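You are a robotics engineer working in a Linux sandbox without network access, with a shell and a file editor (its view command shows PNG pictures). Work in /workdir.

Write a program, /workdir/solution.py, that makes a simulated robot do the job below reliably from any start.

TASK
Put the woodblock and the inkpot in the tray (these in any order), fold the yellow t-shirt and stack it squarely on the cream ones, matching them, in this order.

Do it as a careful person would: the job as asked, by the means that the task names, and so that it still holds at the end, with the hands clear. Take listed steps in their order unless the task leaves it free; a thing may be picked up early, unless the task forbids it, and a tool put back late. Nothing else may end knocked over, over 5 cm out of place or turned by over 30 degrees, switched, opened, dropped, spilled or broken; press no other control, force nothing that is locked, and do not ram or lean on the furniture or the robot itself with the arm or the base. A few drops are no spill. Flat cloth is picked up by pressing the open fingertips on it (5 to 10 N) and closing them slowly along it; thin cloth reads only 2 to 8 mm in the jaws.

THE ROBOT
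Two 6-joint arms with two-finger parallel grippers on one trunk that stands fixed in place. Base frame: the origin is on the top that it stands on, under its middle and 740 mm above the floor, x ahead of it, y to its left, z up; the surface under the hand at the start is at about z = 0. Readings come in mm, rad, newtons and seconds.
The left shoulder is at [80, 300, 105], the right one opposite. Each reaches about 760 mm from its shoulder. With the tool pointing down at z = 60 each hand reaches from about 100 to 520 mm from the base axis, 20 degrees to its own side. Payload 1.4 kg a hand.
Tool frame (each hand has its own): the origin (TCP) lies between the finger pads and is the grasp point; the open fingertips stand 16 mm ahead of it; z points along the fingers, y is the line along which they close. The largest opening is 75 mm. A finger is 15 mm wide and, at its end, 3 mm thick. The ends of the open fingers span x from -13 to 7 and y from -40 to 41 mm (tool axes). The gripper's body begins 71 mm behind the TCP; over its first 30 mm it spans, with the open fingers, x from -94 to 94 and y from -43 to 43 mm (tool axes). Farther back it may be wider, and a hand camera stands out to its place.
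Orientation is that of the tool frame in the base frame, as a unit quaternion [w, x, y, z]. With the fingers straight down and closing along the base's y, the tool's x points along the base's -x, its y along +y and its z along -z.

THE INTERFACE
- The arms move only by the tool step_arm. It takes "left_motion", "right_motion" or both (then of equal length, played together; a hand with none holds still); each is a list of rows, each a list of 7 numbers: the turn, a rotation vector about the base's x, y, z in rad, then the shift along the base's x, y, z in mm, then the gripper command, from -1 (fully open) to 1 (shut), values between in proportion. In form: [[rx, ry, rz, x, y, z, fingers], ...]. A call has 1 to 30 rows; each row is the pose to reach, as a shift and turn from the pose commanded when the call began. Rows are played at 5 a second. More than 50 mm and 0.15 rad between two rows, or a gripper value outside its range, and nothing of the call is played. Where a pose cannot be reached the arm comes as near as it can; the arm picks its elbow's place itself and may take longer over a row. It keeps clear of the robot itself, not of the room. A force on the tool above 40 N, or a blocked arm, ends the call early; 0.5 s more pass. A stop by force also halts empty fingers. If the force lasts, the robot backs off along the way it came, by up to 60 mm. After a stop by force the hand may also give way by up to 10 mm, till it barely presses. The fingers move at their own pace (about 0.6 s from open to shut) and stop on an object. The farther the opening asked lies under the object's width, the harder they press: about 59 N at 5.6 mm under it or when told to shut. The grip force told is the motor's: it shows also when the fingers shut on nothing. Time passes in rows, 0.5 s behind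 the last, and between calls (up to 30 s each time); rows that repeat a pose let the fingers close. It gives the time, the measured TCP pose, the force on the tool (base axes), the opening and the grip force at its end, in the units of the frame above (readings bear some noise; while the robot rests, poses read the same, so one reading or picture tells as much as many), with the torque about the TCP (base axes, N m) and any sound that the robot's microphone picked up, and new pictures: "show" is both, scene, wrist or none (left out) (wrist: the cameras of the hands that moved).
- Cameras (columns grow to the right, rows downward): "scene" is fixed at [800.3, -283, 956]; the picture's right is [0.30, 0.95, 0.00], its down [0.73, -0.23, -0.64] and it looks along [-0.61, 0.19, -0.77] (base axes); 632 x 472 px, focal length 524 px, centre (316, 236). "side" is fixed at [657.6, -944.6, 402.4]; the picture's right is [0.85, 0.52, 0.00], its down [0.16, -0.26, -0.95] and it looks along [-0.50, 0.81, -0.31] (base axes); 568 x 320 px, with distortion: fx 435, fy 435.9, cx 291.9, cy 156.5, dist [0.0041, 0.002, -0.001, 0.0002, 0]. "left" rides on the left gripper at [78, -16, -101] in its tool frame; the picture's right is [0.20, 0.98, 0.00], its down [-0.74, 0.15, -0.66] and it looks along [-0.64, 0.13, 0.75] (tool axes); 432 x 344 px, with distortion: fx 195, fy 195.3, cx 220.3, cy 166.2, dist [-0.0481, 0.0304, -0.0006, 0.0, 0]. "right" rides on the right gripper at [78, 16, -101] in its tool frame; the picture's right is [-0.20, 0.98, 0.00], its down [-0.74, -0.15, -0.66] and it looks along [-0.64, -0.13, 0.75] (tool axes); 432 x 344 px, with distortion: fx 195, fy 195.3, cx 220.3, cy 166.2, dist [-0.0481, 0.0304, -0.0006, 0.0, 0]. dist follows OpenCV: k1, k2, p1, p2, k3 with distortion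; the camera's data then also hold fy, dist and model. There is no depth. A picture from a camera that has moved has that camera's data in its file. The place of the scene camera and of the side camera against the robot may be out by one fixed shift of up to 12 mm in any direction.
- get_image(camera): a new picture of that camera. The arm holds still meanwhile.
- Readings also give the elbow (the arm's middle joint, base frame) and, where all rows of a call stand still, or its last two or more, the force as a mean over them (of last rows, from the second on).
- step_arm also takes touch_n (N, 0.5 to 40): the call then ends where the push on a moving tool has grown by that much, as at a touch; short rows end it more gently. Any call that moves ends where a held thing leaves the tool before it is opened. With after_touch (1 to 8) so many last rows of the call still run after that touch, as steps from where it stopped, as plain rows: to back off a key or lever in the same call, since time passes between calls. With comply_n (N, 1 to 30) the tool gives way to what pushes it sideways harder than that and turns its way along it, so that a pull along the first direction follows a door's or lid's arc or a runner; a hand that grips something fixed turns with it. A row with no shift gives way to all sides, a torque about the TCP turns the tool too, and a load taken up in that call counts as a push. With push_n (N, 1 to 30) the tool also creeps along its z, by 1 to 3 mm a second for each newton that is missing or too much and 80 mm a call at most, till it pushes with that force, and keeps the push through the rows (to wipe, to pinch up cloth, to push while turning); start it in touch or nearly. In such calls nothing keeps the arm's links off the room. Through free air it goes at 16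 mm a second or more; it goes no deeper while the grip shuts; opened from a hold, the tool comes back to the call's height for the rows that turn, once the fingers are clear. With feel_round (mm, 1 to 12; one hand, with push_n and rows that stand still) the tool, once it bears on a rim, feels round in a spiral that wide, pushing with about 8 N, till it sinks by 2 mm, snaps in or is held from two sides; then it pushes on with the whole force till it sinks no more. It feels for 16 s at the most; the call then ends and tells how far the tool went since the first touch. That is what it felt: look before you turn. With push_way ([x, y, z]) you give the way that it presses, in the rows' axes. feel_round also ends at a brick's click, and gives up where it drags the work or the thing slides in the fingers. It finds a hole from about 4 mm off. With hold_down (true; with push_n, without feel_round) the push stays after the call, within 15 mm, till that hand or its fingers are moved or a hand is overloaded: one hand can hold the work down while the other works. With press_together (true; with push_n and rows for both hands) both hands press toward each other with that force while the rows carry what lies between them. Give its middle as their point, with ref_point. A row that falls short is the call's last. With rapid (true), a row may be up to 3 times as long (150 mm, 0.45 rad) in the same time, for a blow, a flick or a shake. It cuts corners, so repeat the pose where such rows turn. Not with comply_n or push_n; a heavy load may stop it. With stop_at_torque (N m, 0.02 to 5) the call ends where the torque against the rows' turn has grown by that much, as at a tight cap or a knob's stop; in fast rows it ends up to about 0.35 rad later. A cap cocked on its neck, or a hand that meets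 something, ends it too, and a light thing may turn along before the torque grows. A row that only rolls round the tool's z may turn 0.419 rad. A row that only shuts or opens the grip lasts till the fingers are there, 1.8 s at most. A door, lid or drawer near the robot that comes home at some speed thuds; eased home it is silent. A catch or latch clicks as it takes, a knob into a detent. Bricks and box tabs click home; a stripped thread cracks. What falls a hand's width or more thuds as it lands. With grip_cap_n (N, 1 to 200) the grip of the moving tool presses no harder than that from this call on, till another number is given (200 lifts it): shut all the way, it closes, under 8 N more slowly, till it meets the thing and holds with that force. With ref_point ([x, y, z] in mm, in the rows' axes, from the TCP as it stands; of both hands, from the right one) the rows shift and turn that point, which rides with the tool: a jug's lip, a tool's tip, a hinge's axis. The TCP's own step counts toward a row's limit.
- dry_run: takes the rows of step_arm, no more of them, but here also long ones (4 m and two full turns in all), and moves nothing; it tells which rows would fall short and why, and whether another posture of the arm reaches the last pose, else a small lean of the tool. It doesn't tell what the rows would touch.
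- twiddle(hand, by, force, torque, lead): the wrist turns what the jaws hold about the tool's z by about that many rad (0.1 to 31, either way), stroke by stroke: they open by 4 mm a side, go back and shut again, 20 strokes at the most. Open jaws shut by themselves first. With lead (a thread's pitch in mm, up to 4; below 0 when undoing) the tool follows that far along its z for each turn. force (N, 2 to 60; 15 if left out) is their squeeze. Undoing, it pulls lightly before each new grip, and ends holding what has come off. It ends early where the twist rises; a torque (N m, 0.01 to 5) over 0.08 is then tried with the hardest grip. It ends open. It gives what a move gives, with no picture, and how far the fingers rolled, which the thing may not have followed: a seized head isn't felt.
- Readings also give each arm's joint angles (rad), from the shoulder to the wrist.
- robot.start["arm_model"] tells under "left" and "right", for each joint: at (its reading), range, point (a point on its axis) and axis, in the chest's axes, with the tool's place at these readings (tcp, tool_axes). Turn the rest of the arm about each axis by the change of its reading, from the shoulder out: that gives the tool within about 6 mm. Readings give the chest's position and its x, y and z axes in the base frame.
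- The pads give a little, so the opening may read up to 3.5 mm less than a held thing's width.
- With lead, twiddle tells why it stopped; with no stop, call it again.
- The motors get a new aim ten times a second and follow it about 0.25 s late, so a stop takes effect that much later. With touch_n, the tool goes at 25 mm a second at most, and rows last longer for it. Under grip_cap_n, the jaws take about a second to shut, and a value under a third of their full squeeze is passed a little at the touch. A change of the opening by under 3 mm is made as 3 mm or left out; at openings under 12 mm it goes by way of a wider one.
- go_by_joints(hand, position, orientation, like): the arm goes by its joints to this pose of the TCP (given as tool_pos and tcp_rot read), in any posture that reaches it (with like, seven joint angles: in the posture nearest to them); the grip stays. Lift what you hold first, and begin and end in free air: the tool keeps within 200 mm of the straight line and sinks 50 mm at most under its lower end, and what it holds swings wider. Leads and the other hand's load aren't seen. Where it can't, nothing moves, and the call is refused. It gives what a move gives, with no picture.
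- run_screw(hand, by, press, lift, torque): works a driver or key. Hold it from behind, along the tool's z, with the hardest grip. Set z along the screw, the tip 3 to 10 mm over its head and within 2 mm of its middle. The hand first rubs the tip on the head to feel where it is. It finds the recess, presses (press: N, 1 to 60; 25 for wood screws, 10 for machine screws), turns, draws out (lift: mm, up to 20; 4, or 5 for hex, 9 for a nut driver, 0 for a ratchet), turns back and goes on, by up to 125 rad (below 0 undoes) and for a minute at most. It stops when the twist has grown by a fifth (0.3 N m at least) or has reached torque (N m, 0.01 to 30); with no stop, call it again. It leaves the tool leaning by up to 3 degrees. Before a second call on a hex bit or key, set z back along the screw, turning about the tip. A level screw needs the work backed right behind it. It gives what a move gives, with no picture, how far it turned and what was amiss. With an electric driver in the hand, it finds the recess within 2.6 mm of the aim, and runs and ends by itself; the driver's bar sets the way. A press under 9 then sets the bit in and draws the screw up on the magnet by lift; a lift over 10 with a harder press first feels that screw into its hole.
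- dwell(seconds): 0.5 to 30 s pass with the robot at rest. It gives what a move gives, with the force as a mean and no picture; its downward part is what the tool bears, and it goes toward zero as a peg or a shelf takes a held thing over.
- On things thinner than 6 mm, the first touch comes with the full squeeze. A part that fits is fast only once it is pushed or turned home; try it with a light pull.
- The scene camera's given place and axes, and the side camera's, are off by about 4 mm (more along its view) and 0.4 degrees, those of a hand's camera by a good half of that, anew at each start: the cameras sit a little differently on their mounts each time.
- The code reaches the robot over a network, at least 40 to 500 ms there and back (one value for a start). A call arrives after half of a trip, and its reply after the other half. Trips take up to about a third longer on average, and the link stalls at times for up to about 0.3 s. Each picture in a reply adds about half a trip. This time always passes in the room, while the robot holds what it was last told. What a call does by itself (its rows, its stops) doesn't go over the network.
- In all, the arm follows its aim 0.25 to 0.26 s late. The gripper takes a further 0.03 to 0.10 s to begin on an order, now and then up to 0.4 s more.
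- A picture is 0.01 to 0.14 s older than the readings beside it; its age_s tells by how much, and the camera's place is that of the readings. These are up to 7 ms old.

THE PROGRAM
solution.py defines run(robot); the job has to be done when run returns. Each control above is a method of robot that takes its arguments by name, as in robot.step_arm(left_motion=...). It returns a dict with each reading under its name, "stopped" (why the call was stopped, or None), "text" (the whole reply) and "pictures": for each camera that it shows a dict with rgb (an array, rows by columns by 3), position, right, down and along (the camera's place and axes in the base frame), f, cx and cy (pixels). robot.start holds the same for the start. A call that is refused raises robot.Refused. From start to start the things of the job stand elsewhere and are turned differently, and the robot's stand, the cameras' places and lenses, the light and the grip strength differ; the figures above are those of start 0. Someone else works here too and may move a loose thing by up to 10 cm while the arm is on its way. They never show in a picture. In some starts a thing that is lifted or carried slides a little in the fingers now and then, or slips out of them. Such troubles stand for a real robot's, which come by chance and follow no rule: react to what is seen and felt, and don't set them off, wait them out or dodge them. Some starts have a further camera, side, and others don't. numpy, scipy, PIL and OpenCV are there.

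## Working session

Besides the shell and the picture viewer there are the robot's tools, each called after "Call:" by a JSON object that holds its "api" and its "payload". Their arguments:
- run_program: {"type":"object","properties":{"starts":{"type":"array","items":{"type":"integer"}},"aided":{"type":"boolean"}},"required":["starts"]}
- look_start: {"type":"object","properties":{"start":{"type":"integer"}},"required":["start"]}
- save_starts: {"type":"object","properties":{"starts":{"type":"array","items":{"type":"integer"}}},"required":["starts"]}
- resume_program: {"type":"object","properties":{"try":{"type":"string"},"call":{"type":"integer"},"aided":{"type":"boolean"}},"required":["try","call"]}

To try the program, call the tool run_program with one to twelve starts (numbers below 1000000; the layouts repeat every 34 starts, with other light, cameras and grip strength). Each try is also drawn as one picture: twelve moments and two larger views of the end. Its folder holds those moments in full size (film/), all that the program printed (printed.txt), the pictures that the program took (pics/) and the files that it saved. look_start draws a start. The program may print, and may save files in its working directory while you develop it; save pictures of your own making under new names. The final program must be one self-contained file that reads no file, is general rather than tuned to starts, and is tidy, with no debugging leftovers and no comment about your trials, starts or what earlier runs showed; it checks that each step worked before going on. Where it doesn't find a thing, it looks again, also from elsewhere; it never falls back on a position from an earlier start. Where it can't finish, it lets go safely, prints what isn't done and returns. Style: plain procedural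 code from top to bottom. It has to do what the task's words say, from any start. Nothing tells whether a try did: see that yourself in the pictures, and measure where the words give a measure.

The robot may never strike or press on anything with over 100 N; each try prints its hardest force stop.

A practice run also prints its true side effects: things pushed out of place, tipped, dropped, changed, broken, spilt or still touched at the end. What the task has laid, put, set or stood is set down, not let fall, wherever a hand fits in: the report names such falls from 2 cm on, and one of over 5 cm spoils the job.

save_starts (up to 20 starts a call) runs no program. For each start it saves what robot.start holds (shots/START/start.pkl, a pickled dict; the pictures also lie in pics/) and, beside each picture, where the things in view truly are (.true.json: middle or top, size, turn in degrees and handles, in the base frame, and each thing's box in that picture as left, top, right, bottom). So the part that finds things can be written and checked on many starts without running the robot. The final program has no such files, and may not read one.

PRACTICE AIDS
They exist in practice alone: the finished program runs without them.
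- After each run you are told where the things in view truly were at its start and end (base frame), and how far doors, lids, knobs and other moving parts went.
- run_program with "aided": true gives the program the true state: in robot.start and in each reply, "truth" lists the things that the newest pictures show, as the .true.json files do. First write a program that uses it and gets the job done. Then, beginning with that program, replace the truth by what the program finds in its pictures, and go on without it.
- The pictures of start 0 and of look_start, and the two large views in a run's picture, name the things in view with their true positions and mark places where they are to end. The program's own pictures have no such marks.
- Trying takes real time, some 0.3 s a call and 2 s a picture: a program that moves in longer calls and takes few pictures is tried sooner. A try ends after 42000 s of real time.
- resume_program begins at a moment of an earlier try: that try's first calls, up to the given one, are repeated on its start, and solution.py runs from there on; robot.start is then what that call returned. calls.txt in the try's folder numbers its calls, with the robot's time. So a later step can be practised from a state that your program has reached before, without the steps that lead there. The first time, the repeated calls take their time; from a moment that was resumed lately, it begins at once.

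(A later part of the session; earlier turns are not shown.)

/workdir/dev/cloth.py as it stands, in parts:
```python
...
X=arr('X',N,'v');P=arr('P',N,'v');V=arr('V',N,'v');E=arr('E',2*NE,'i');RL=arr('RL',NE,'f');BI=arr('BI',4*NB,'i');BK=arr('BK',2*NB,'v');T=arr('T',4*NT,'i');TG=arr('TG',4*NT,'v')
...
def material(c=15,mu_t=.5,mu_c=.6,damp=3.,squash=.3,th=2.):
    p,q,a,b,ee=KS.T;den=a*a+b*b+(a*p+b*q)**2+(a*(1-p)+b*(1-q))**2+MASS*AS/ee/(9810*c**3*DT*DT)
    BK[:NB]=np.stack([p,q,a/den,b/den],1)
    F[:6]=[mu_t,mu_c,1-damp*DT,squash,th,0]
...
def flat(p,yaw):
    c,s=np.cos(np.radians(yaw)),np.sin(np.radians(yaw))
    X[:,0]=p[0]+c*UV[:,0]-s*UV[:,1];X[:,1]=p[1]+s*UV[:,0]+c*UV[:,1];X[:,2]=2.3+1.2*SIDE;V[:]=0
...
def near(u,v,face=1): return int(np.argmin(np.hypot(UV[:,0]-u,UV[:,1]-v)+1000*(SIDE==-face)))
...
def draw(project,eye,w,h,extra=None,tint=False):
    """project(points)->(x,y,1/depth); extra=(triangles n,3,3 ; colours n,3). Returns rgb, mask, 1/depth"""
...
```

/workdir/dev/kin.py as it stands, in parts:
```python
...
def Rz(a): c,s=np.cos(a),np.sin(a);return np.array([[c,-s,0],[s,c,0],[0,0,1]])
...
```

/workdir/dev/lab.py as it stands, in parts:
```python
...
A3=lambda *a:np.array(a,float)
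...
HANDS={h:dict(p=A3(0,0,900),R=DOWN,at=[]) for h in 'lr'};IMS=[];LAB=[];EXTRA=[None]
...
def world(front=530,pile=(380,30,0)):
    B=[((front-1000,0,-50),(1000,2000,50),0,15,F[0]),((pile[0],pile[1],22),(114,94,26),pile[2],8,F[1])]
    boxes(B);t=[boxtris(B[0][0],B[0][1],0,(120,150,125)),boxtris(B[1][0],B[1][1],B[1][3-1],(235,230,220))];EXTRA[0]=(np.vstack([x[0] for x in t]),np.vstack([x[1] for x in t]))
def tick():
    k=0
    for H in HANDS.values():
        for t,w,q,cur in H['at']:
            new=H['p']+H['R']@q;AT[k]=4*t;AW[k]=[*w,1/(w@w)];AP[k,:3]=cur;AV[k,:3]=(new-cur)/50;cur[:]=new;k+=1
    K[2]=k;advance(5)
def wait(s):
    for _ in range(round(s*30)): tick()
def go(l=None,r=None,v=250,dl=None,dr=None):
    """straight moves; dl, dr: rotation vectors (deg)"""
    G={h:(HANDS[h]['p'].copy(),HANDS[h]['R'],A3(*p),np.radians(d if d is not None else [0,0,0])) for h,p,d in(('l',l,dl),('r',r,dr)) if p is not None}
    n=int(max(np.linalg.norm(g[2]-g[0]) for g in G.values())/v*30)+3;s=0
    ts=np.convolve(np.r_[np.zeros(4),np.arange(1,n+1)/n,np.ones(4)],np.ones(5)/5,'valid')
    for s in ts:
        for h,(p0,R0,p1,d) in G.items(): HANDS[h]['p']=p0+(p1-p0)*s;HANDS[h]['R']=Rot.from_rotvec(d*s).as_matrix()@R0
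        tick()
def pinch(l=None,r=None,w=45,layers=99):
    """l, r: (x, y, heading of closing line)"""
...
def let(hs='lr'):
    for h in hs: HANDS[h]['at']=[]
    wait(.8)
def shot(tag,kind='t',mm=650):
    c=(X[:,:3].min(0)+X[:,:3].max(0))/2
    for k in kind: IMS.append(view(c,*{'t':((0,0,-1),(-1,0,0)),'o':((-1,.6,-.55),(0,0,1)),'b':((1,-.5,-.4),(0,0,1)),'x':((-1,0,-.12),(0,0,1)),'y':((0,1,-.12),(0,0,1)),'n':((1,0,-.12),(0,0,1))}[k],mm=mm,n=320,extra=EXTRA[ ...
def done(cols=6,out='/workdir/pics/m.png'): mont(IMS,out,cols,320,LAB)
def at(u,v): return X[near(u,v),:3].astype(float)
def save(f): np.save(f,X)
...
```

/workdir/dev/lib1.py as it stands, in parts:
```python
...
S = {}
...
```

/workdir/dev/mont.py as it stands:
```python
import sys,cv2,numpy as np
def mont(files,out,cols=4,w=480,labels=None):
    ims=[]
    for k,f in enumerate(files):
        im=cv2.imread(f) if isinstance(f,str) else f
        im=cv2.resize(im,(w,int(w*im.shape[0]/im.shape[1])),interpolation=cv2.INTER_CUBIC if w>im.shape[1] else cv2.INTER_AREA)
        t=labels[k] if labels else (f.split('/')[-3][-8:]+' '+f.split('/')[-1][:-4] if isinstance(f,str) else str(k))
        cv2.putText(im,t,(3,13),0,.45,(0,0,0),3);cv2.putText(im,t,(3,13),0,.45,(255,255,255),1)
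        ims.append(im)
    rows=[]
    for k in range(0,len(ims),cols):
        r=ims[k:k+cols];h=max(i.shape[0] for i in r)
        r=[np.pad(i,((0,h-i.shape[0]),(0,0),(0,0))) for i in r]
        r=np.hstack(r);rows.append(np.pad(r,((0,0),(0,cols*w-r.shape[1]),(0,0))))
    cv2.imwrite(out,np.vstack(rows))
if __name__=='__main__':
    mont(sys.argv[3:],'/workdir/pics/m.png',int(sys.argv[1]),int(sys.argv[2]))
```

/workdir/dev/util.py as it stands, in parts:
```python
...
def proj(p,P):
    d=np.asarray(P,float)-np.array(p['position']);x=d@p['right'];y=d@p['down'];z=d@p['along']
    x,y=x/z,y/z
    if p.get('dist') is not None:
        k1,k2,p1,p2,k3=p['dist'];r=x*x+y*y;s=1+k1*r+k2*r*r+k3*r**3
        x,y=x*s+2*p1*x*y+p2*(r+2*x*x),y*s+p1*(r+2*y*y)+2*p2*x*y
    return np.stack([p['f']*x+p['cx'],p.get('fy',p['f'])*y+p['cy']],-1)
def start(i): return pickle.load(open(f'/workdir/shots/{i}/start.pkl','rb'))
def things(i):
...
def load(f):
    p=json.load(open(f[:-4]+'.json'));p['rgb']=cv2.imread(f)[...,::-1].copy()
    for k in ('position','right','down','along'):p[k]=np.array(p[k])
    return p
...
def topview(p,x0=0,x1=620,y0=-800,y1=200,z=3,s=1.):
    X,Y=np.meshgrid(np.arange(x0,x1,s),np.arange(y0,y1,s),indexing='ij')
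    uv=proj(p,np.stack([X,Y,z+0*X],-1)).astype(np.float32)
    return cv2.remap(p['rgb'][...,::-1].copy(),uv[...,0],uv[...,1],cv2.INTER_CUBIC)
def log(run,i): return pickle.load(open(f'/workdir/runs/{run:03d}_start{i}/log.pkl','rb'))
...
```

View /workdir/pics/m.png

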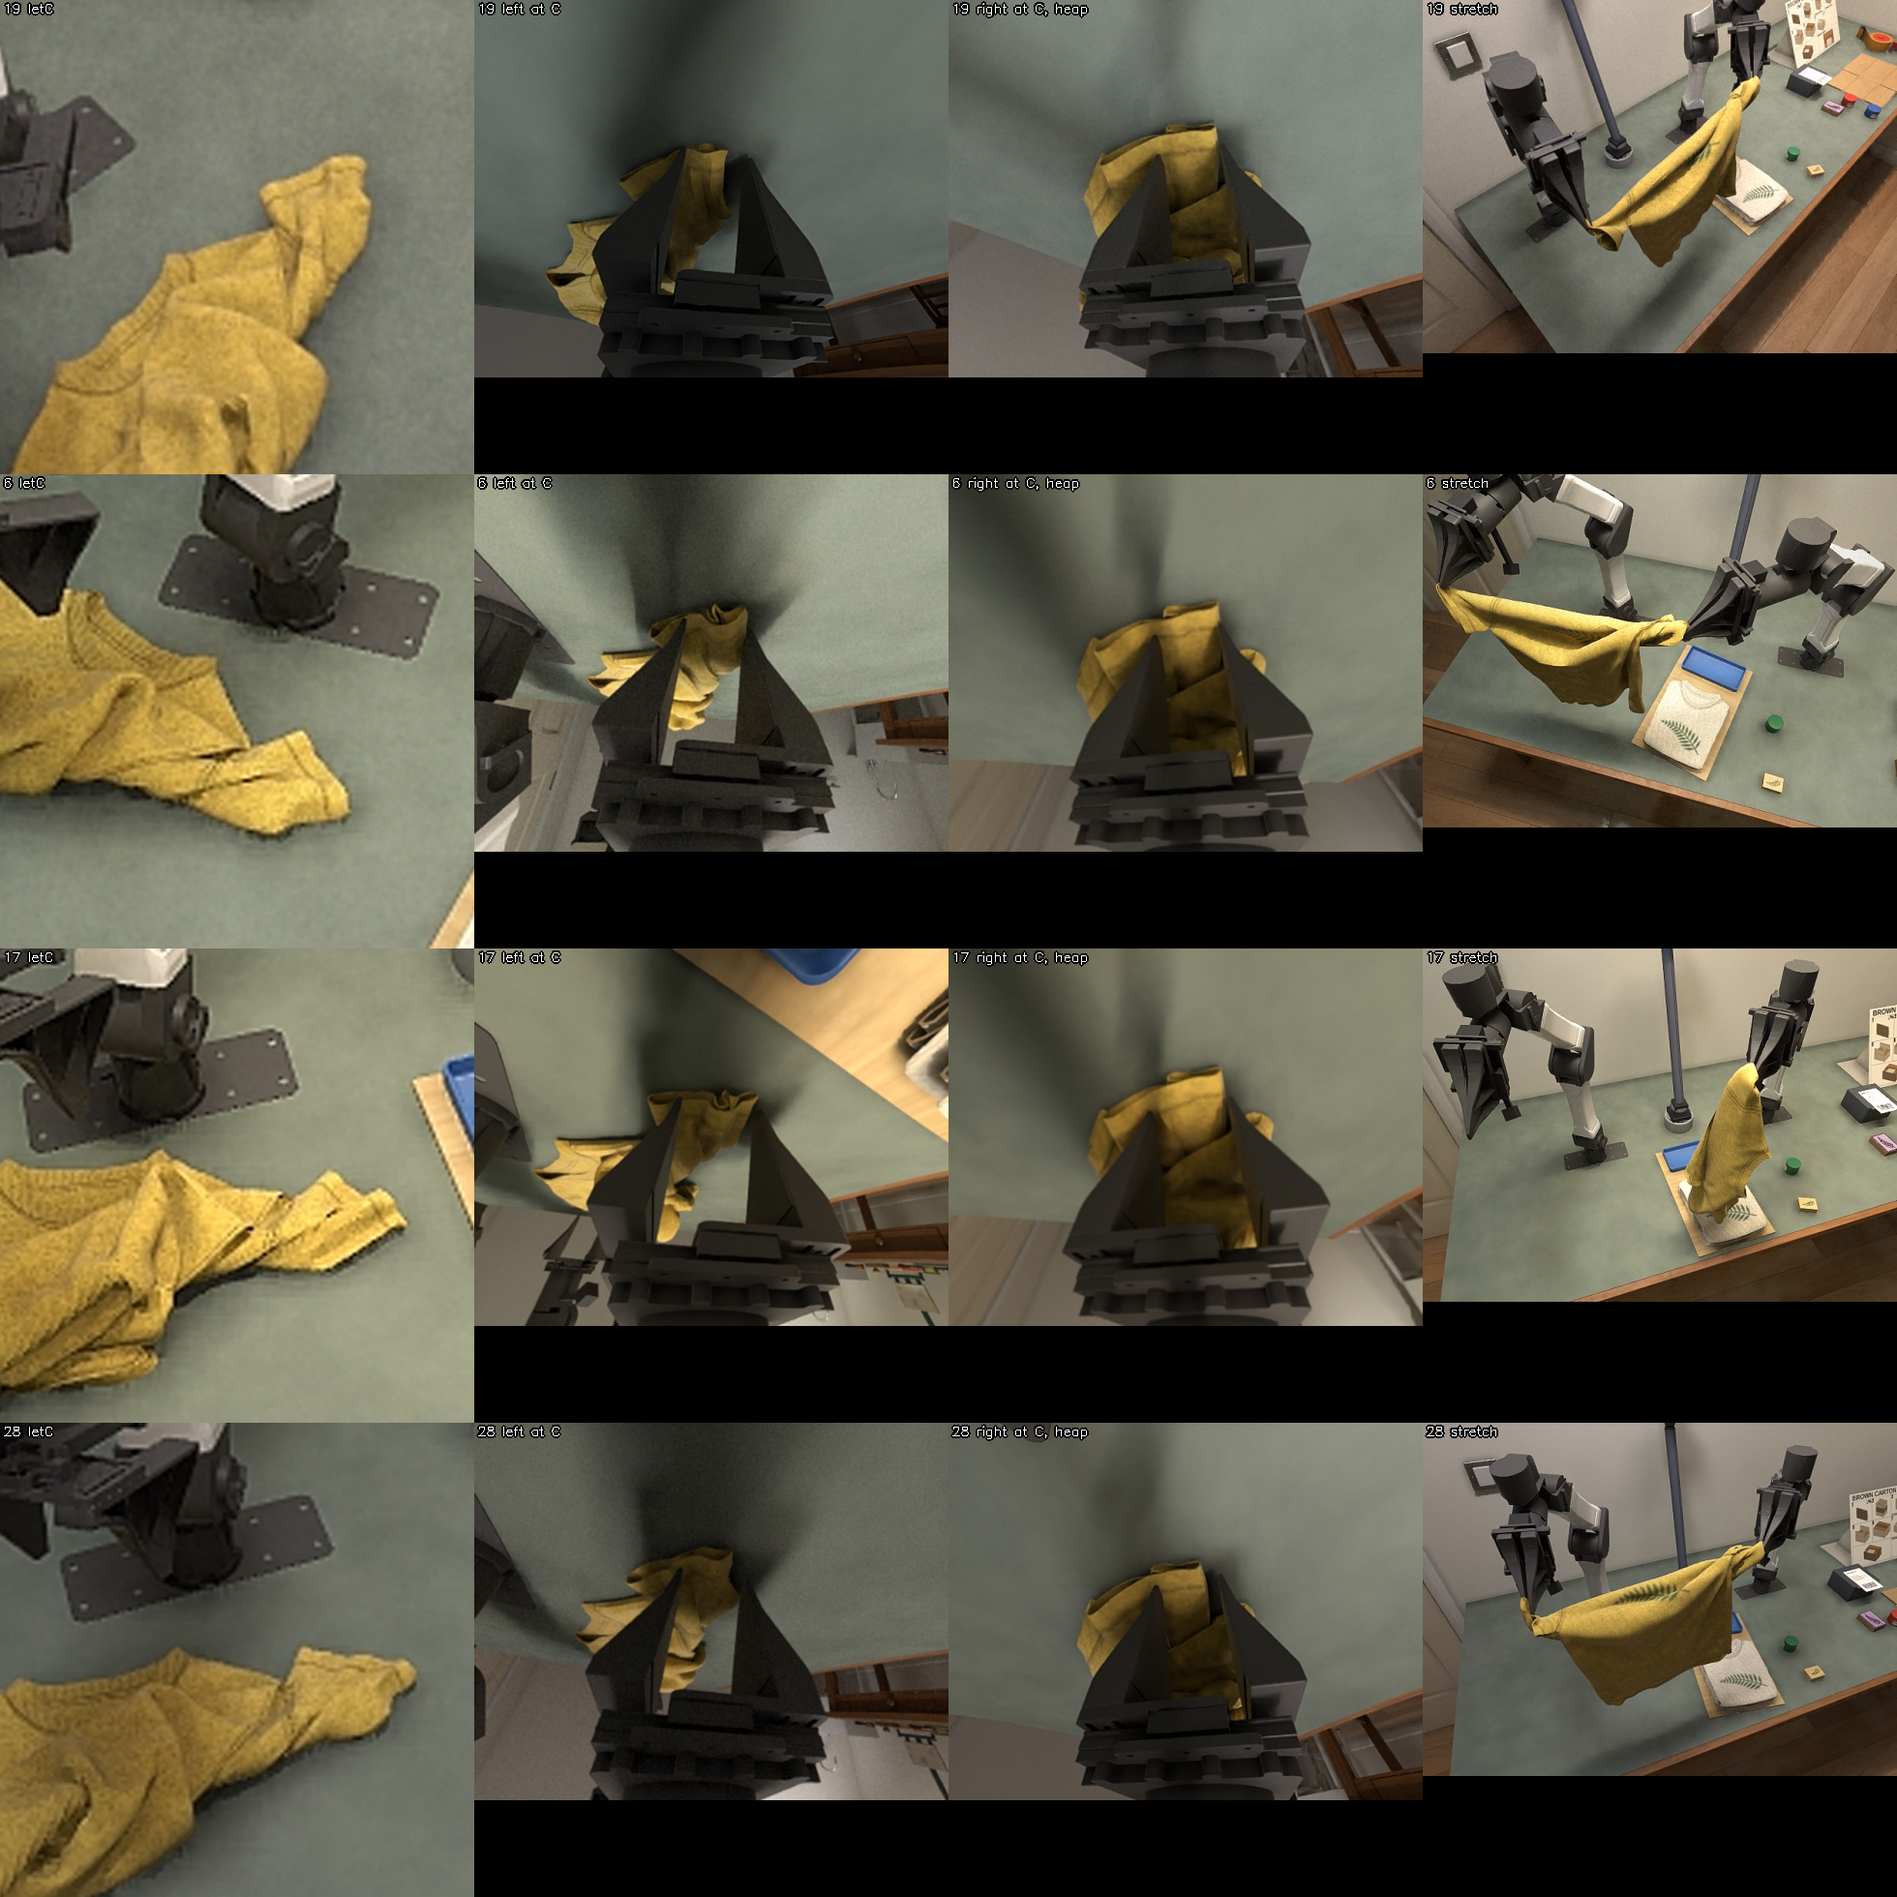

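```bash
cd /workdir
python3 - <<'E'
import json
print(json.load(open('/workdir/shots/0/pics/000_scene.true.json')))
print(json.load(open('/workdir/shots/0/pics/000_scene.json')))
E
cat > /tmp/a.py <<'E'
import sys;sys.path.insert(0,'/workdir/dev')
from util import *;from mont import mont
ims=[];L=[]
for i in range(34):
    p=start(i)['pictures']['scene'];im=topview(p,-100,640,-820,720,z=0,s=3)
    cv2.rectangle(im,((820-540)//3,(100+120)//3),((820-110)//3,(100+500)//3),(0,0,255),1)
    ims.append(im);L.append('%d %s %s'%(i,np.round(p['position']).astype(int),'side' in start(i)['pictures']))
mont(ims,'/workdir/pics/m.png',4,490,L)
E
python3 /tmp/a.py
```

```text
{'time_s': 0.0, 'things': [{'name': 'woodblock', 'centre': [477.0, 329.0, 10.0], 'size': [48.0, 36.0, 20.0], 'yaw': -90.0, 'tilt': 0, 'foot_top_z': [0.0, 20.0], 'box': [540, 338, 573, 364]}, {'name': 'tray', 'top': [166.0, 48.0, 10.0], 'size': [170.0, 76.0], 'yaw': 88.0}, {'name': 'inkpot', 'centre': [363.0, 303.0, 20.0], 'size': [42.0, 42.0, 40.0], 'yaw': -81.0, 'tilt': 0, 'foot_top_z': [0.0, 40.0], 'box': [503, 292, 522, 318]}, {'name': 'yellow t-shirt', 'centre': [266.0, -548.0, 32.0], 'corners': [[353.0, -620.0, 3.0], [245.0, -423.0, 8.0], [179.0, -485.0, 2.0], [314.0, -661.0, 4.0]], 'top_z': 111.0, 'own_corners': [[344.0, -561.0, 1.0], [272.0, -554.0, 1.0], [239.0, -441.0, 1.0], [303.0, -635.0, 1.0]], 'lies_open': 0.2, 'neck': [189.0, -509.0, 5.0], 'box': [35, 330, 161, 440]}, {'name': 'folded cream t-shirt', 'centre': [359.0, 42.0, 37.0], 'size': [189.0, 229.0, 21.0], 'yaw': 88.0, 'tilt': 0, 'foot_top_z': [27.0, 48.0], 'box': [346, 284, 463, 393]}, {'name': 'folded cream t-shirt', 'centre': [352.0, 43.0, 16.0], 'size': [189.0, 229.0, 21.0], 'yaw': 87.0, 'tilt': 0, 'foot_top_z': [4.0, 28.0], 'box': [344, 309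, 458, 396]}, {'name': 'stock board', 'centre': [296.0, 43.0, 3.0], 'size': [220.0, 360.0, 6.0], 'yaw': 88.0, 'tilt': 0, 'foot_top_z': [0.0, 6.0], 'box': [315, 241, 474, 410]}, {'name': 'tray', 'centre': [166.0, 48.0, 17.0], 'size': [180.0, 85.0, 22.0], 'yaw': 88.0, 'tilt': 0, 'foot_top_z': [6.0, 28.0], 'box': [326, 239, 413, 289]}, {'name': 'purple block', 'centre': [350.0, 655.0, 12.0], 'size': [72.0, 54.0, 23.0], 'yaw': -178.0, 'tilt': 0, 'foot_top_z': [0.0, 23.0]}]}
{'position': [800.3, -283.0, 956.0], 'right': [0.3032, 0.9529, 0.0], 'down': [0.7344, -0.2336, -0.6372], 'along': [-0.6073, 0.1932, -0.7707], 'f': 523.6, 'cx': 316.0, 'cy': 236.0, 'age_s': 0.022}
```

View /workdir/pics/m.png

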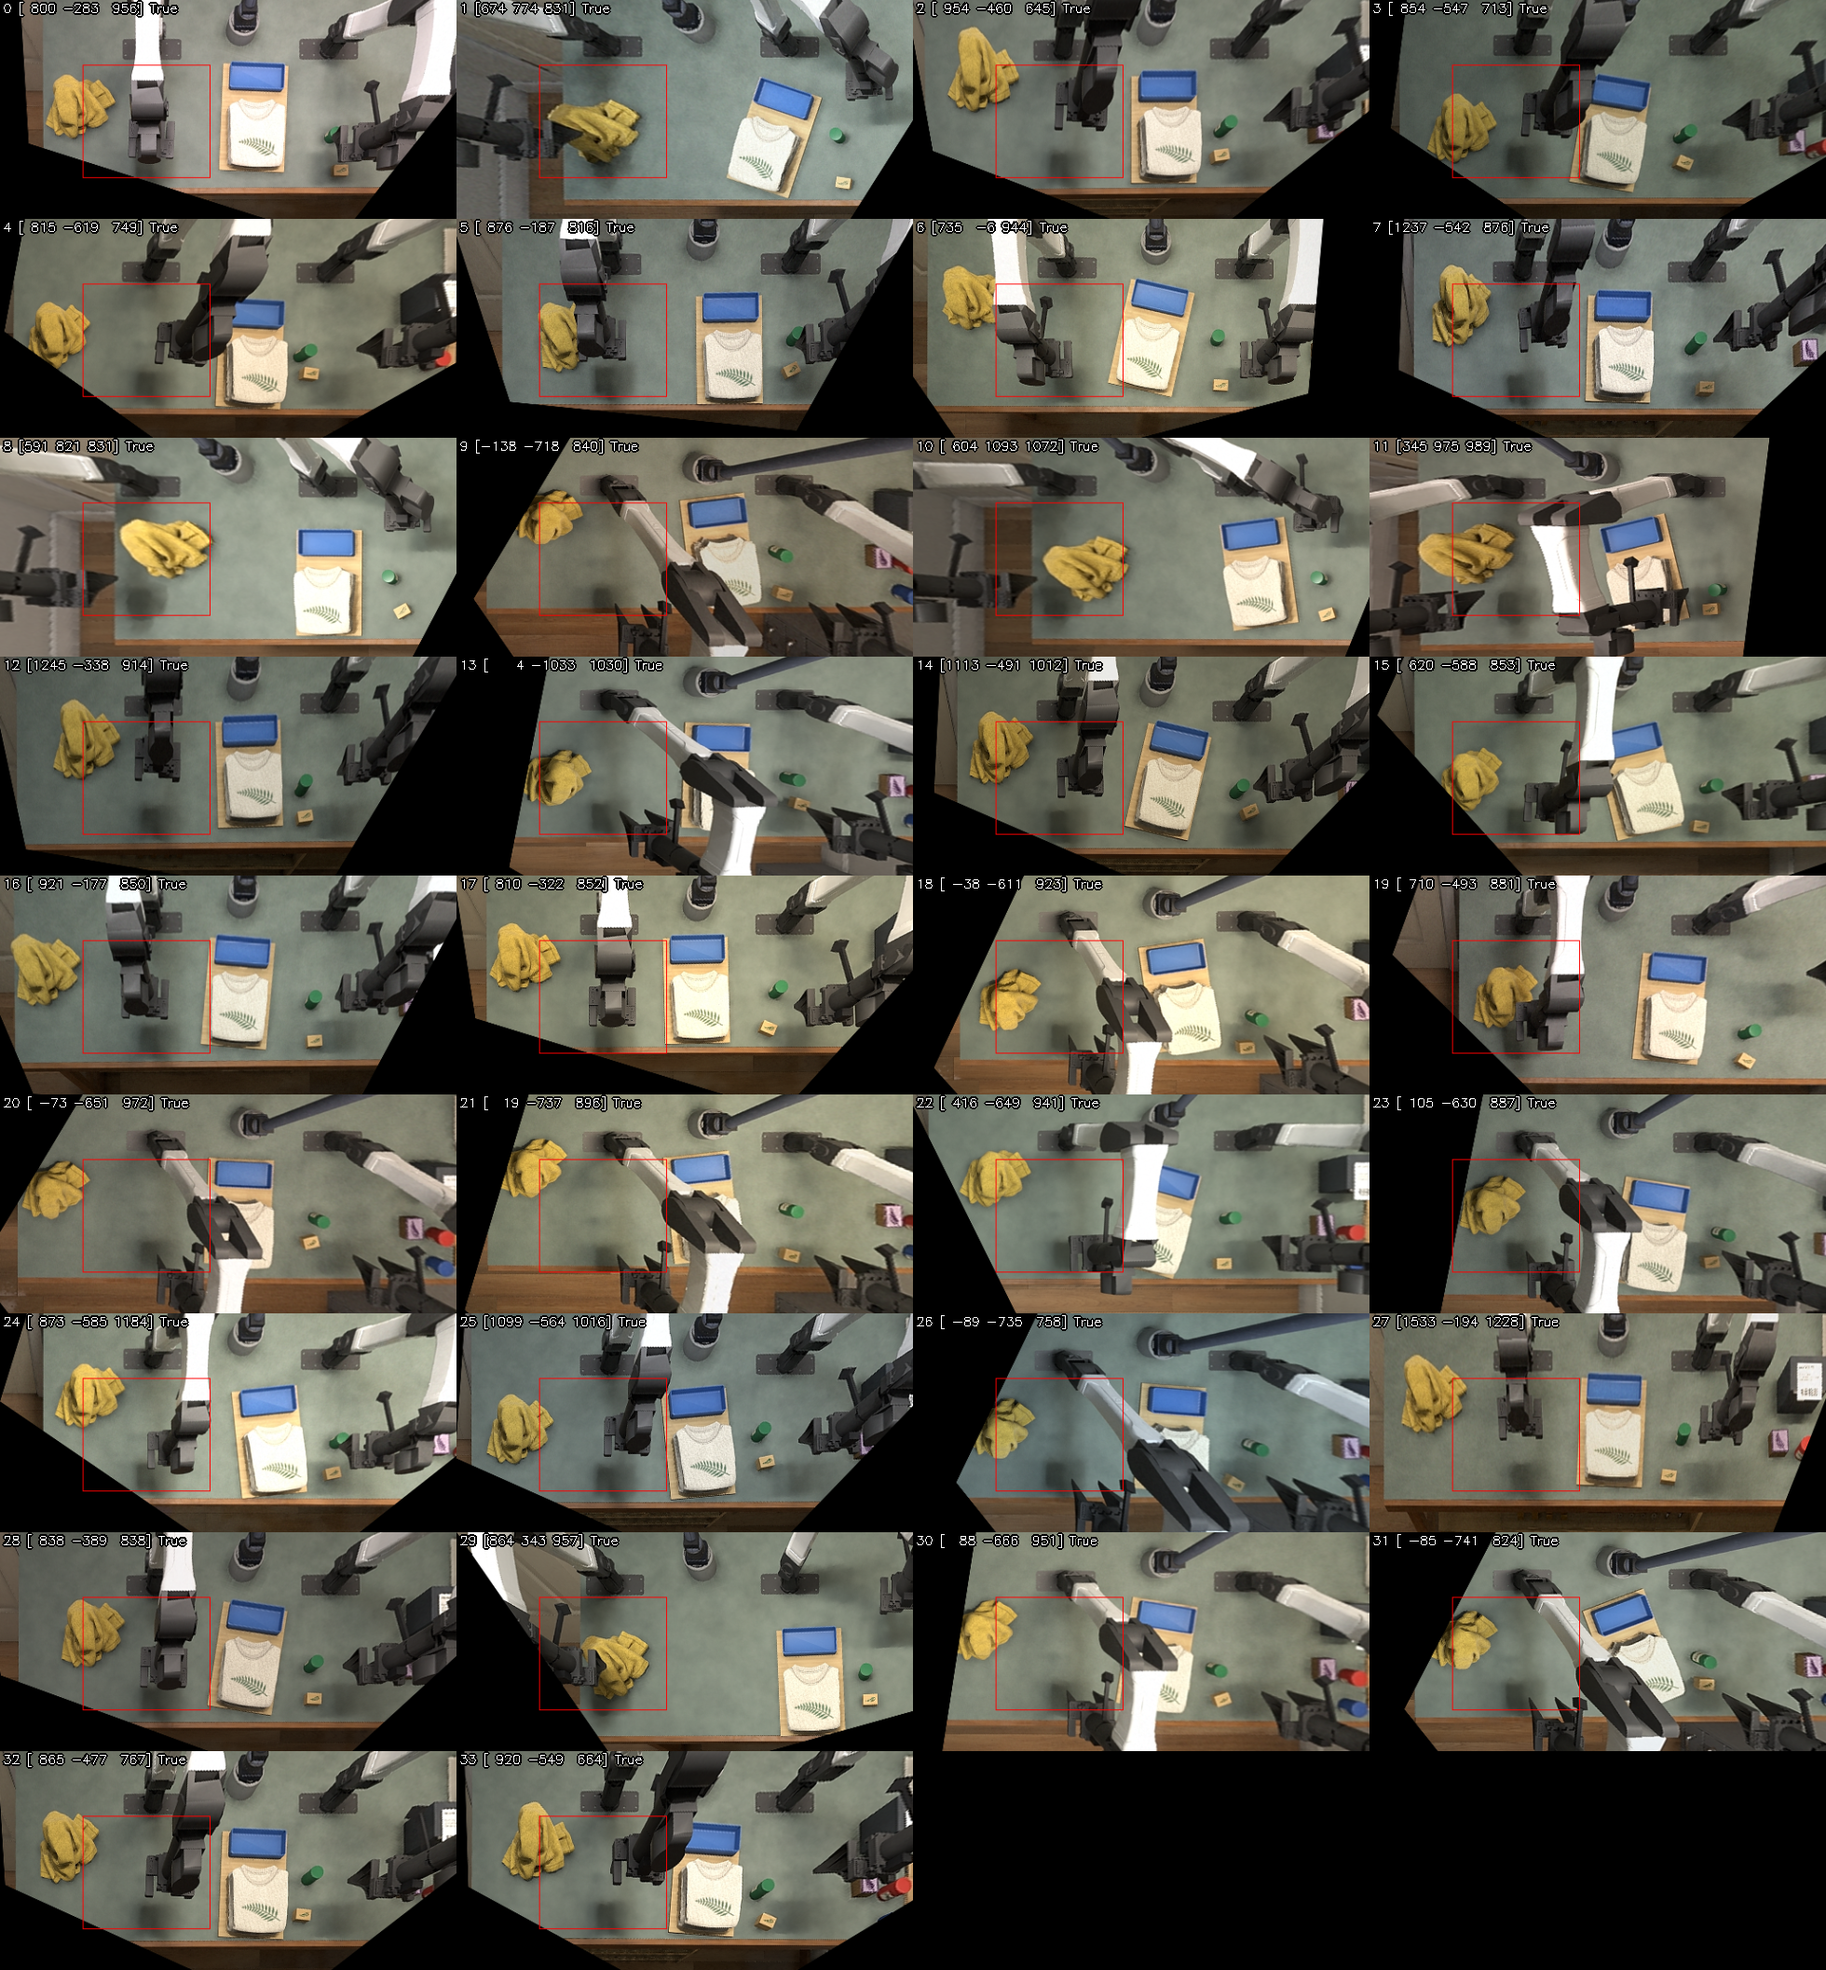

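```bash
cd /workdir; cat > /tmp/a.py <<'E'
import sys;sys.path.insert(0,'/workdir/dev')
from util import *;from kin import *
from scipy.optimize import least_squares
def corners(t):
    s=np.array(t['size'])/2;c=np.array(t['centre'],float)
    if t['name']=='inkpot': a=np.linspace(0,6.28,30);return np.array([[c[0]+21*np.cos(x),c[1]+21*np.sin(x),z] for x in a for z in t['foot_top_z']])
    v=np.array([[x,y,0] for x in(-1,1) for y in(-1,1)])*s@Rz(np.radians(t['yaw'])).T+[c[0],c[1],0]
    return np.array([q+[0,0,z] for q in v for z in t['foot_top_z']])
for cam in('scene','left'):
  out=[]
  for i in range(34):
    p=start(i)['pictures'][cam];T=[t for t in json.load(open(f'/workdir/shots/{i}/pics/000_{cam}.true.json'))['things'] if 'box' in t and t['name'] in('stock board','tray','woodblock','inkpot')]
    if not T: continue
    def res(d):
        r=[]
        for t in T:
            u=proj(p,corners(t)+[d[0],d[1],0]);r+=list(np.r_[u.min(0),u.max(0)]-t['box']-[0,0,0,0])
        return np.array(r)
    s=least_squares(res,[0,0],loss='cauchy');out.append(s.x)
    print(cam,i,len(T),s.x.round(1),np.median(abs(s.fun)).round(1),p['rgb'].shape[:2],round(p['f']),p.get('dist') if cam=='scene' else '',end=' | ' if i%2==0 else '\n')
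  print(np.mean(out,0),np.std(out,0))
E
python3 /tmp/a.py
```

```text
scene 0 4 [ 4.1 -9.3] 0.9 (472, 632) 524 None | scene 1 4 [-3.8  5.4] 0.6 (472, 632) 427 None
scene 2 4 [  3.9 -15. ] 0.7 (472, 632) 455 None | scene 3 4 [ -9.6 -10.1] 1.0 (472, 632) 487 None
scene 4 4 [ 12.2 -15.7] 1.2 (472, 632) 505 None | scene 5 4 [-5.2  5.6] 0.6 (472, 632) 516 None
scene 6 4 [ 5.  -0.3] 0.8 (472, 632) 474 None | scene 7 4 [ 13.8 -11.4] 1.0 (472, 632) 648 None
scene 8 4 [  0.3 -14.4] 1.4 (472, 632) 404 None | scene 9 4 [ -4.6 -15.6] 1.0 (472, 632) 475 None
scene 10 4 [ 1.9 -3.2] 0.8 (472, 632) 529 None | scene 11 4 [  6.7 -15.2] 0.5 (472, 632) 583 None
scene 12 4 [-1.  -5.6] 0.5 (472, 632) 648 None | scene 13 4 [-17.4 -16.4] 1.1 (472, 632) 648 None
scene 14 4 [20.2 -8.9] 0.8 (472, 632) 648 None | scene 15 4 [-4.3  2. ] 1.0 (472, 632) 471 None
scene 16 4 [-5.8 -1.2] 0.5 (472, 632) 460 None | scene 17 4 [ 0.7 -9.1] 0.9 (472, 632) 467 None
scene 18 4 [-6.4  3.4] 0.6 (472, 632) 437 None | scene 19 4 [ 6.  -4.5] 0.6 (472, 632) 454 None
scene 20 4 [-4.8 -1.1] 0.8 (472, 632) 437 None | scene 21 4 [2.7 5.4] 0.6 (472, 632) 413 None
scene 22 4 [-5.2 -8.3] 0.7 (472, 632) 425 None | scene 23 4 [1.3 1.4] 0.5 (472, 632) 481 None
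scene 24 4 [-2.8 -6.5] 0.8 (472, 632) 648 None | scene 25 4 [ 8.4 -6.6] 0.9 (472, 632) 648 None
scene 26 4 [ -6.4 -26.7] 1.0 (472, 632) 482 None | scene 27 4 [ 1.4 -1.1] 0.3 (472, 632) 648 None
scene 28 4 [13.  -0.9] 0.5 (472, 632) 441 None | scene 29 4 [7.7 4.1] 0.7 (472, 632) 556 None
scene 30 4 [ 7.3 -7. ] 0.5 (472, 632) 420 None | scene 31 4 [ -6.4 -10.7] 0.7 (472, 632) 500 None
scene 32 4 [11.4 -8.1] 0.9 (472, 632) 462 None | scene 33 4 [  5.5 -10. ] 1.3 (472, 632) 456 None
[ 1.46722028 -6.34961721] [7.72982517 7.52673267]
left 0 3 [11.7  0.5] 1.5 (344, 432) 195  | left 1 2 [-3.6  3.3] 2.3 (344, 432) 195 
left 2 3 [ 2.9 -1.9] 1.1 (344, 432) 195  | left 3 3 [ 7.3 -0.3] 0.8 (344, 432) 195 
left 4 3 [ 8.5 -9. ] 4.0 (344, 432) 195  | left 5 3 [2.5 2.3] 4.5 (344, 432) 195 
left 6 3 [-5.6  0.8] 30.7 (344, 432) 195  | left 7 3 [ 0. -0.] 5.8 (344, 432) 195 
left 8 3 [11.6 -1.7] 13.9 (344, 432) 195  | left 9 2 [ 0.1 -0.5] 57.3 (344, 432) 195 
left 10 4 [15.5  2. ] 6.8 (344, 432) 195  | left 11 3 [ 6.  -2.2] 2.9 (344, 432) 195 
left 12 3 [ 6.  -3.5] 3.4 (344, 432) 195  | left 13 3 [0. 0.] 5.6 (344, 432) 195 
left 14 3 [-1.1  5.6] 3.1 (344, 432) 195  | left 15 3 [-0.7  1.8] 1.8 (344, 432) 195 
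left 16 3 [-0.7  3.6] 9.5 (344, 432) 195  | left 17 3 [-0.4  1.9] 13.7 (344, 432) 195 
left 18 3 [-1.   4.6] 1.3 (344, 432) 195  | left 19 2 [21.   3.1] 7.1 (344, 432) 195 
left 20 3 [0.1 0.5] 9.1 (344, 432) 195  | left 21 2 [-34.3 -10.2] 33.7 (344, 432) 195 
left 22 3 [ 0. -0.] 13.8 (344, 432) 195  | left 23 3 [-3.6  4.7] 1.1 (344, 432) 195 
left 24 3 [2.4 2.1] 1.0 (344, 432) 195  | left 25 3 [-3.5  1.7] 2.6 (344, 432) 195 
left 26 3 [ 0. -0.] 5.5 (344, 432) 195  | left 27 3 [1.6 2.7] 3.4 (344, 432) 195 
left 28 3 [-0.8  2.9] 1.7 (344, 432) 195  | left 29 4 [-13.8  14.5] 2.1 (344, 432) 195 
left 30 3 [0.9 2.1] 3.0 (344, 432) 195  | left 31 3 [0.1 0.5] 3.8 (344, 432) 195 
left 32 3 [-0.9  7.8] 2.7 (344, 432) 195  | left 33 3 [-10.6   5. ] 2.1 (344, 432) 195 
[0.51747248 1.31099697] [8.93371452 4.19631356]
```

```bash
cd /workdir
cat > /tmp/a.py <<'E'
import sys;sys.path.insert(0,'/workdir/dev')
from util import *;from kin import *
im=np.full((900,1400,3),255,np.uint8);S={}
cols=dict(yellow=(0,200,230),table=(0,120,0),board=(0,90,200),cream=(150,150,150),tray=(255,0,0),ink=(0,255,0),wood=(200,0,200),edge=(0,0,90),robot=(0,0,0))
for i in range(34):
    T=things(i);p=start(i)['pictures']['scene'];rgb=cv2.blur(p['rgb'],(3,3)).astype(float)+4
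    tr={t['name']:t for t in json.load(open(f'/workdir/shots/{i}/pics/000_scene.true.json'))['things'] if 'box' in t}
    b=tr['stock board'];u=proj(p,np.array([[x,y,0] for x in(-110,110) for y in(-180,180)])@Rz(np.radians(b['yaw'])).T+b['centre']);off=(np.array(b['box'][:2])+b['box'][2:])/2-(u.min(0)+u.max(0))/2
    rg=np.random.RandomState(i);R=lambda t,a,b_,z:np.c_[rg.uniform(-a,a,60),rg.uniform(-b_,b_,60),np.zeros(60)]@Rz(np.radians(t.get('yaw',0))).T+[*t['centre'][:2],z]
    fx=T.get('purple block',{'centre':[400]})['centre'][0]+180
    P=dict(yellow=R(T['yellow t-shirt'],55,55,50),table=R({'centre':[250,b['centre'][1]+180]},150,30,0),board=np.c_[rg.uniform(-90,90,60),rg.uniform(68,80,60),np.zeros(60)]@Rz(np.radians(b['yaw'])).T+b['centre'],cream=R(T['cream1'],70,30,48),tray=R(T['tray'],70,25,20),ink=R(T['inkpot'],10,10,38),wood=R(T['woodblock'],18,12,20),edge=R({'centre':[fx+15,0]},8,100,-15),robot=R({'centre':[50,-370]},20,15,3))
    for k,q in P.items():
        uv=np.round(proj(p,q)+off).astype(int);uv=uv[(uv>=0).all(1)&(uv[:,0]<632)&(uv[:,1]<472)]
        if not len(uv): continue
        c=rgb[uv[:,1],uv[:,0]];a=np.log(c[:,0]/c[:,1]);d=np.log(c[:,1]/c[:,2]);S.setdefault(k,[]).append([np.median(a),np.median(d),np.median(c[:,1])])
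        for x,y in zip(a,d): cv2.circle(im,(int(900+x*600),int(450-y*350)),1,cols[k],-1)
for x in np.arange(-1.4,.9,.2): cv2.putText(im,'%.1f'%x,(int(890+x*600),890),0,.45,(0,0,0))
for y in np.arange(-1.2,1.3,.2): cv2.putText(im,'%.1f'%y,(5,int(455-y*350)),0,.45,(0,0,0))
cv2.imwrite('/workdir/pics/m.png',im)
for k,v in S.items(): print(k,np.percentile(v,[5,50,95],axis=0).T.round(2).tolist())
E
python3 /tmp/a.py
```

```text
yellow [[0.14, 0.18, 0.22], [0.66, 0.74, 0.81], [121.28, 151.5, 184.88]]
table [[-0.09, -0.04, 0.0], [0.05, 0.12, 0.18], [121.25, 142.5, 171.68]]
board [[-0.29, 0.12, 0.2], [-0.36, 0.26, 0.36], [123.65, 181.5, 229.77]]
cream [[-0.0, 0.03, 0.08], [0.02, 0.1, 0.16], [66.0, 232.5, 258.0]]
tray [[-0.39, -0.3, 0.04], [-0.46, -0.36, 0.12], [107.32, 128.75, 160.05]]
ink [[-0.68, -0.5, 0.03], [0.12, 0.35, 0.46], [57.22, 127.0, 172.75]]
wood [[-0.02, 0.15, 0.24], [0.15, 0.36, 0.45], [96.9, 121.25, 212.92]]
edge [[0.01, 0.32, 0.5], [0.06, 0.41, 0.75], [28.3, 71.0, 180.12]]
robot [[-0.03, 0.02, 0.08], [-0.02, 0.06, 0.14], [38.0, 71.5, 127.05]]
```

View /workdir/pics/m.png

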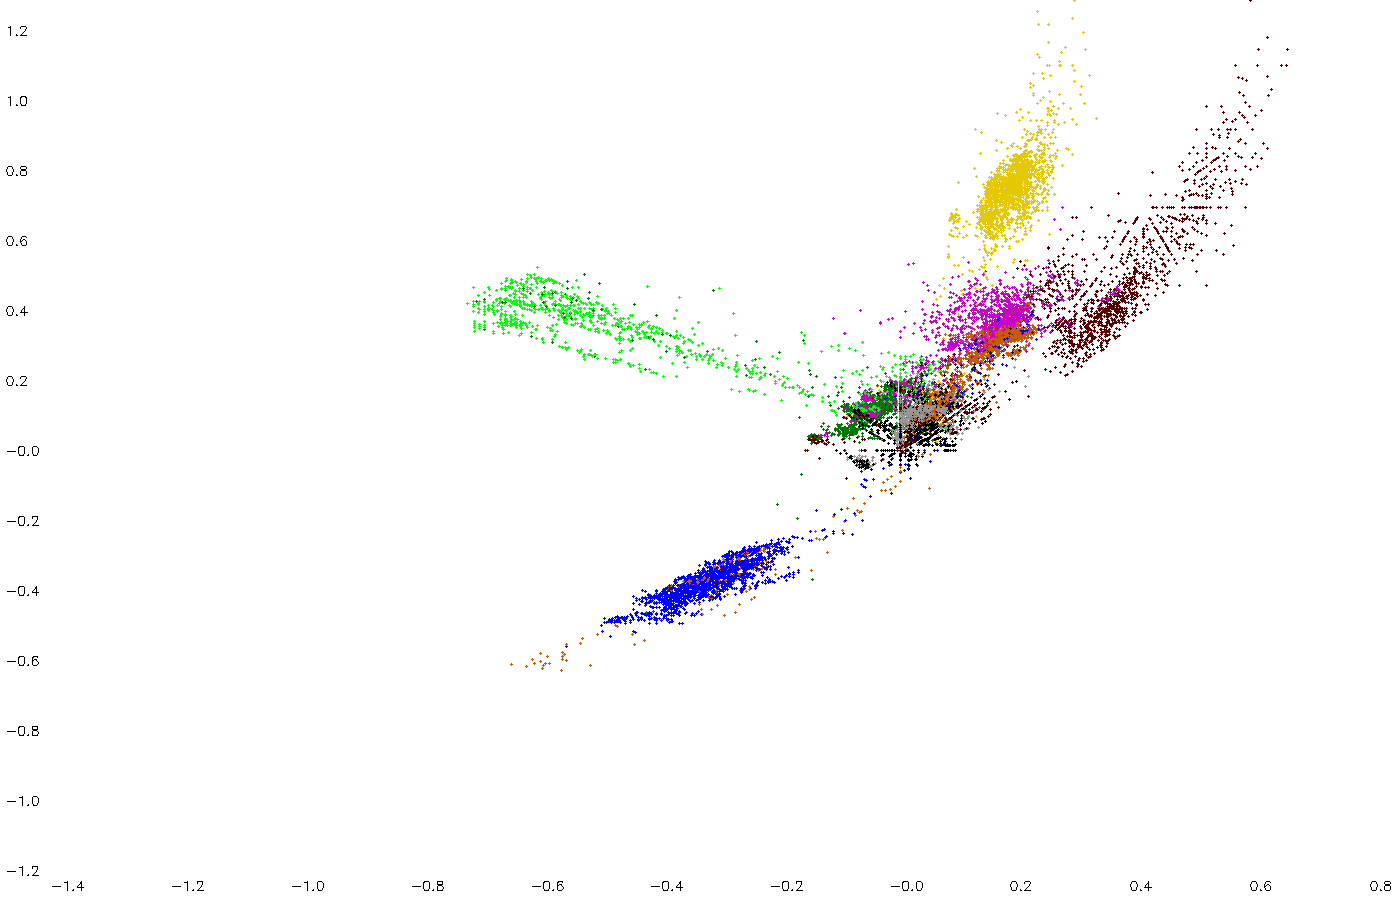

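```bash
cd /workdir/dev; cat >> lab.py <<'E'
def height(c,yaw=0,n=200):
    """height map (2 mm cells, rows along the axis) and the u,v,face seen there"""
    R=Rz(np.radians(yaw))
    def project(A): A=(A-[c[0],c[1],0])@R;return np.stack([n/2+A[:,1]/2,n/2+A[:,0]/2,(A[:,2]+1000)/1000],1)
    _,m,z=draw(project,A3(c[0],c[1],5000),n,n);t=IB[:n*n].reshape(n,n,4)[...,2].astype(int)*m
    return np.where(m,z*1000-1000,0),m,UVT[t]
def judge(c,yaw=0,z0=48):
    z,m,uv=height(c,yaw);r,k=np.nonzero(m);x,y=(r-100)*2.,(k-100)*2.;inner=cv2.erode(m.astype(np.uint8),np.ones((15,15)))>0
    g=np.hypot(*np.gradient(z,2));A=(X[:,:3]-[c[0],c[1],0])@Rz(np.radians(yaw));nk=(A[near(0,60)]+A[near(0,-60)])/2
    ys=[y[(x>a)&(x<a+30)] for a in(-90,60)]
    return dict(W=np.ptp(y),L=np.ptp(x),y0=y.min(),y1=y.max(),x0=x.min(),x1=x.max(),wn=np.ptp(ys[0]),wf=np.ptp(ys[1]),fill=100*m.sum()*4/np.ptp(x)/np.ptp(y),neck=nk[1]-(y.min()+y.max())/2,top=z.max()-z0,med=np.median(z[m])-z0,sd=z[inner].std(),steep=100*(g[inner]>.58).mean())
def fmt(d): return ' '.join('%s %.0f'%kv for kv in d.items())
def path(f,pts,v=200):
    """smooth run through (s,z) points; f(s,z)->(left,right)"""
    pts=np.array(pts,float);d=np.r_[0,np.cumsum(np.linalg.norm(np.diff(pts[:,:2],axis=0),axis=1)+1e-3)];n=int(d[-1]/v*30)+1
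    Q=np.stack([np.interp(np.r_[np.zeros(5),np.linspace(0,d[-1],n),np.full(5,d[-1])],d,pts[:,k]) for k in range(pts.shape[1])],1)
    Q=np.stack([np.convolve(Q[:,k],np.ones(6)/6,'valid') for k in range(Q.shape[1])],1);R0={h:HANDS[h]['R'] for h in 'lr'}
    for q in Q:
        o=f(*q)
        for k,h in enumerate('lr'):
            HANDS[h]['p']=A3(*o[k])
            if len(o)>2: HANDS[h]['R']=Rot.from_rotvec(np.radians(o[2])).as_matrix()@R0[h]
        tick()
E
cat > t3.py <<'E'
from lab import *
import sys
MAT=[(15,.5,.6),(13,.8,.4),(17,.4,.8)]
for mi,mat in enumerate(MAT):
    material(*mat);world(900,(380,330,0));flat((150,-330),0);wait(.8)
    pinch((*at(37,100)[:2],90),(*at(37,-100)[:2],90),w=45);sep=200-2*20
    F2=lambda s,z,t=0:((230+s,-330+sep/2,z),(230+s,-330-sep/2,z),(0,-t,0))
    go(*F2(100,460)[:2],dl=(0,-40,0),dr=(0,-40,0));go(*F2(-75,450)[:2]);wait(.7);shot('hang','oy');print('hem',X[:,2].min())
    path(F2,[(-75,450,0),(-40,410,0),(195,195,0),(200,185,0),(10,30,-40),(0,20,-40)],220)
    let();shot('half','to',520);save('/tmp/H%d.npy'%mi)
    print(mat,'hem',(at(435,0)-230)[0].round(),(X[near(435,0,-1),0]-230).round(),'collar',(at(0,60)-230)[0].round(),'fold',(X[:,0].max()-230).round(),'top',X[:,2].max().round(),'sh',at(37,100).round(),at(37,-100).round())
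done(4)
E
time python3 t3.py
```

```text
hem 64.221985
(15, 0.5, 0.6) hem -14.0 -24.0 collar -28.0 fold 187.0 top 36.0 sh [ 238. -249.   29.] [ 232. -420.   28.]
hem 65.23218
(13, 0.8, 0.4) hem -7.0 -15.0 collar -29.0 fold 191.0 top 37.0 sh [ 232. -262.   29.] [ 231. -406.   36.]
hem 65.64026
(17, 0.4, 0.8) hem -17.0 -29.0 collar -32.0 fold 185.0 top 35.0 sh [ 230. -234.   24.] [ 231. -427.   23.]
real	0m31.269s
user	0m31.221s
sys	0m0.206s
```

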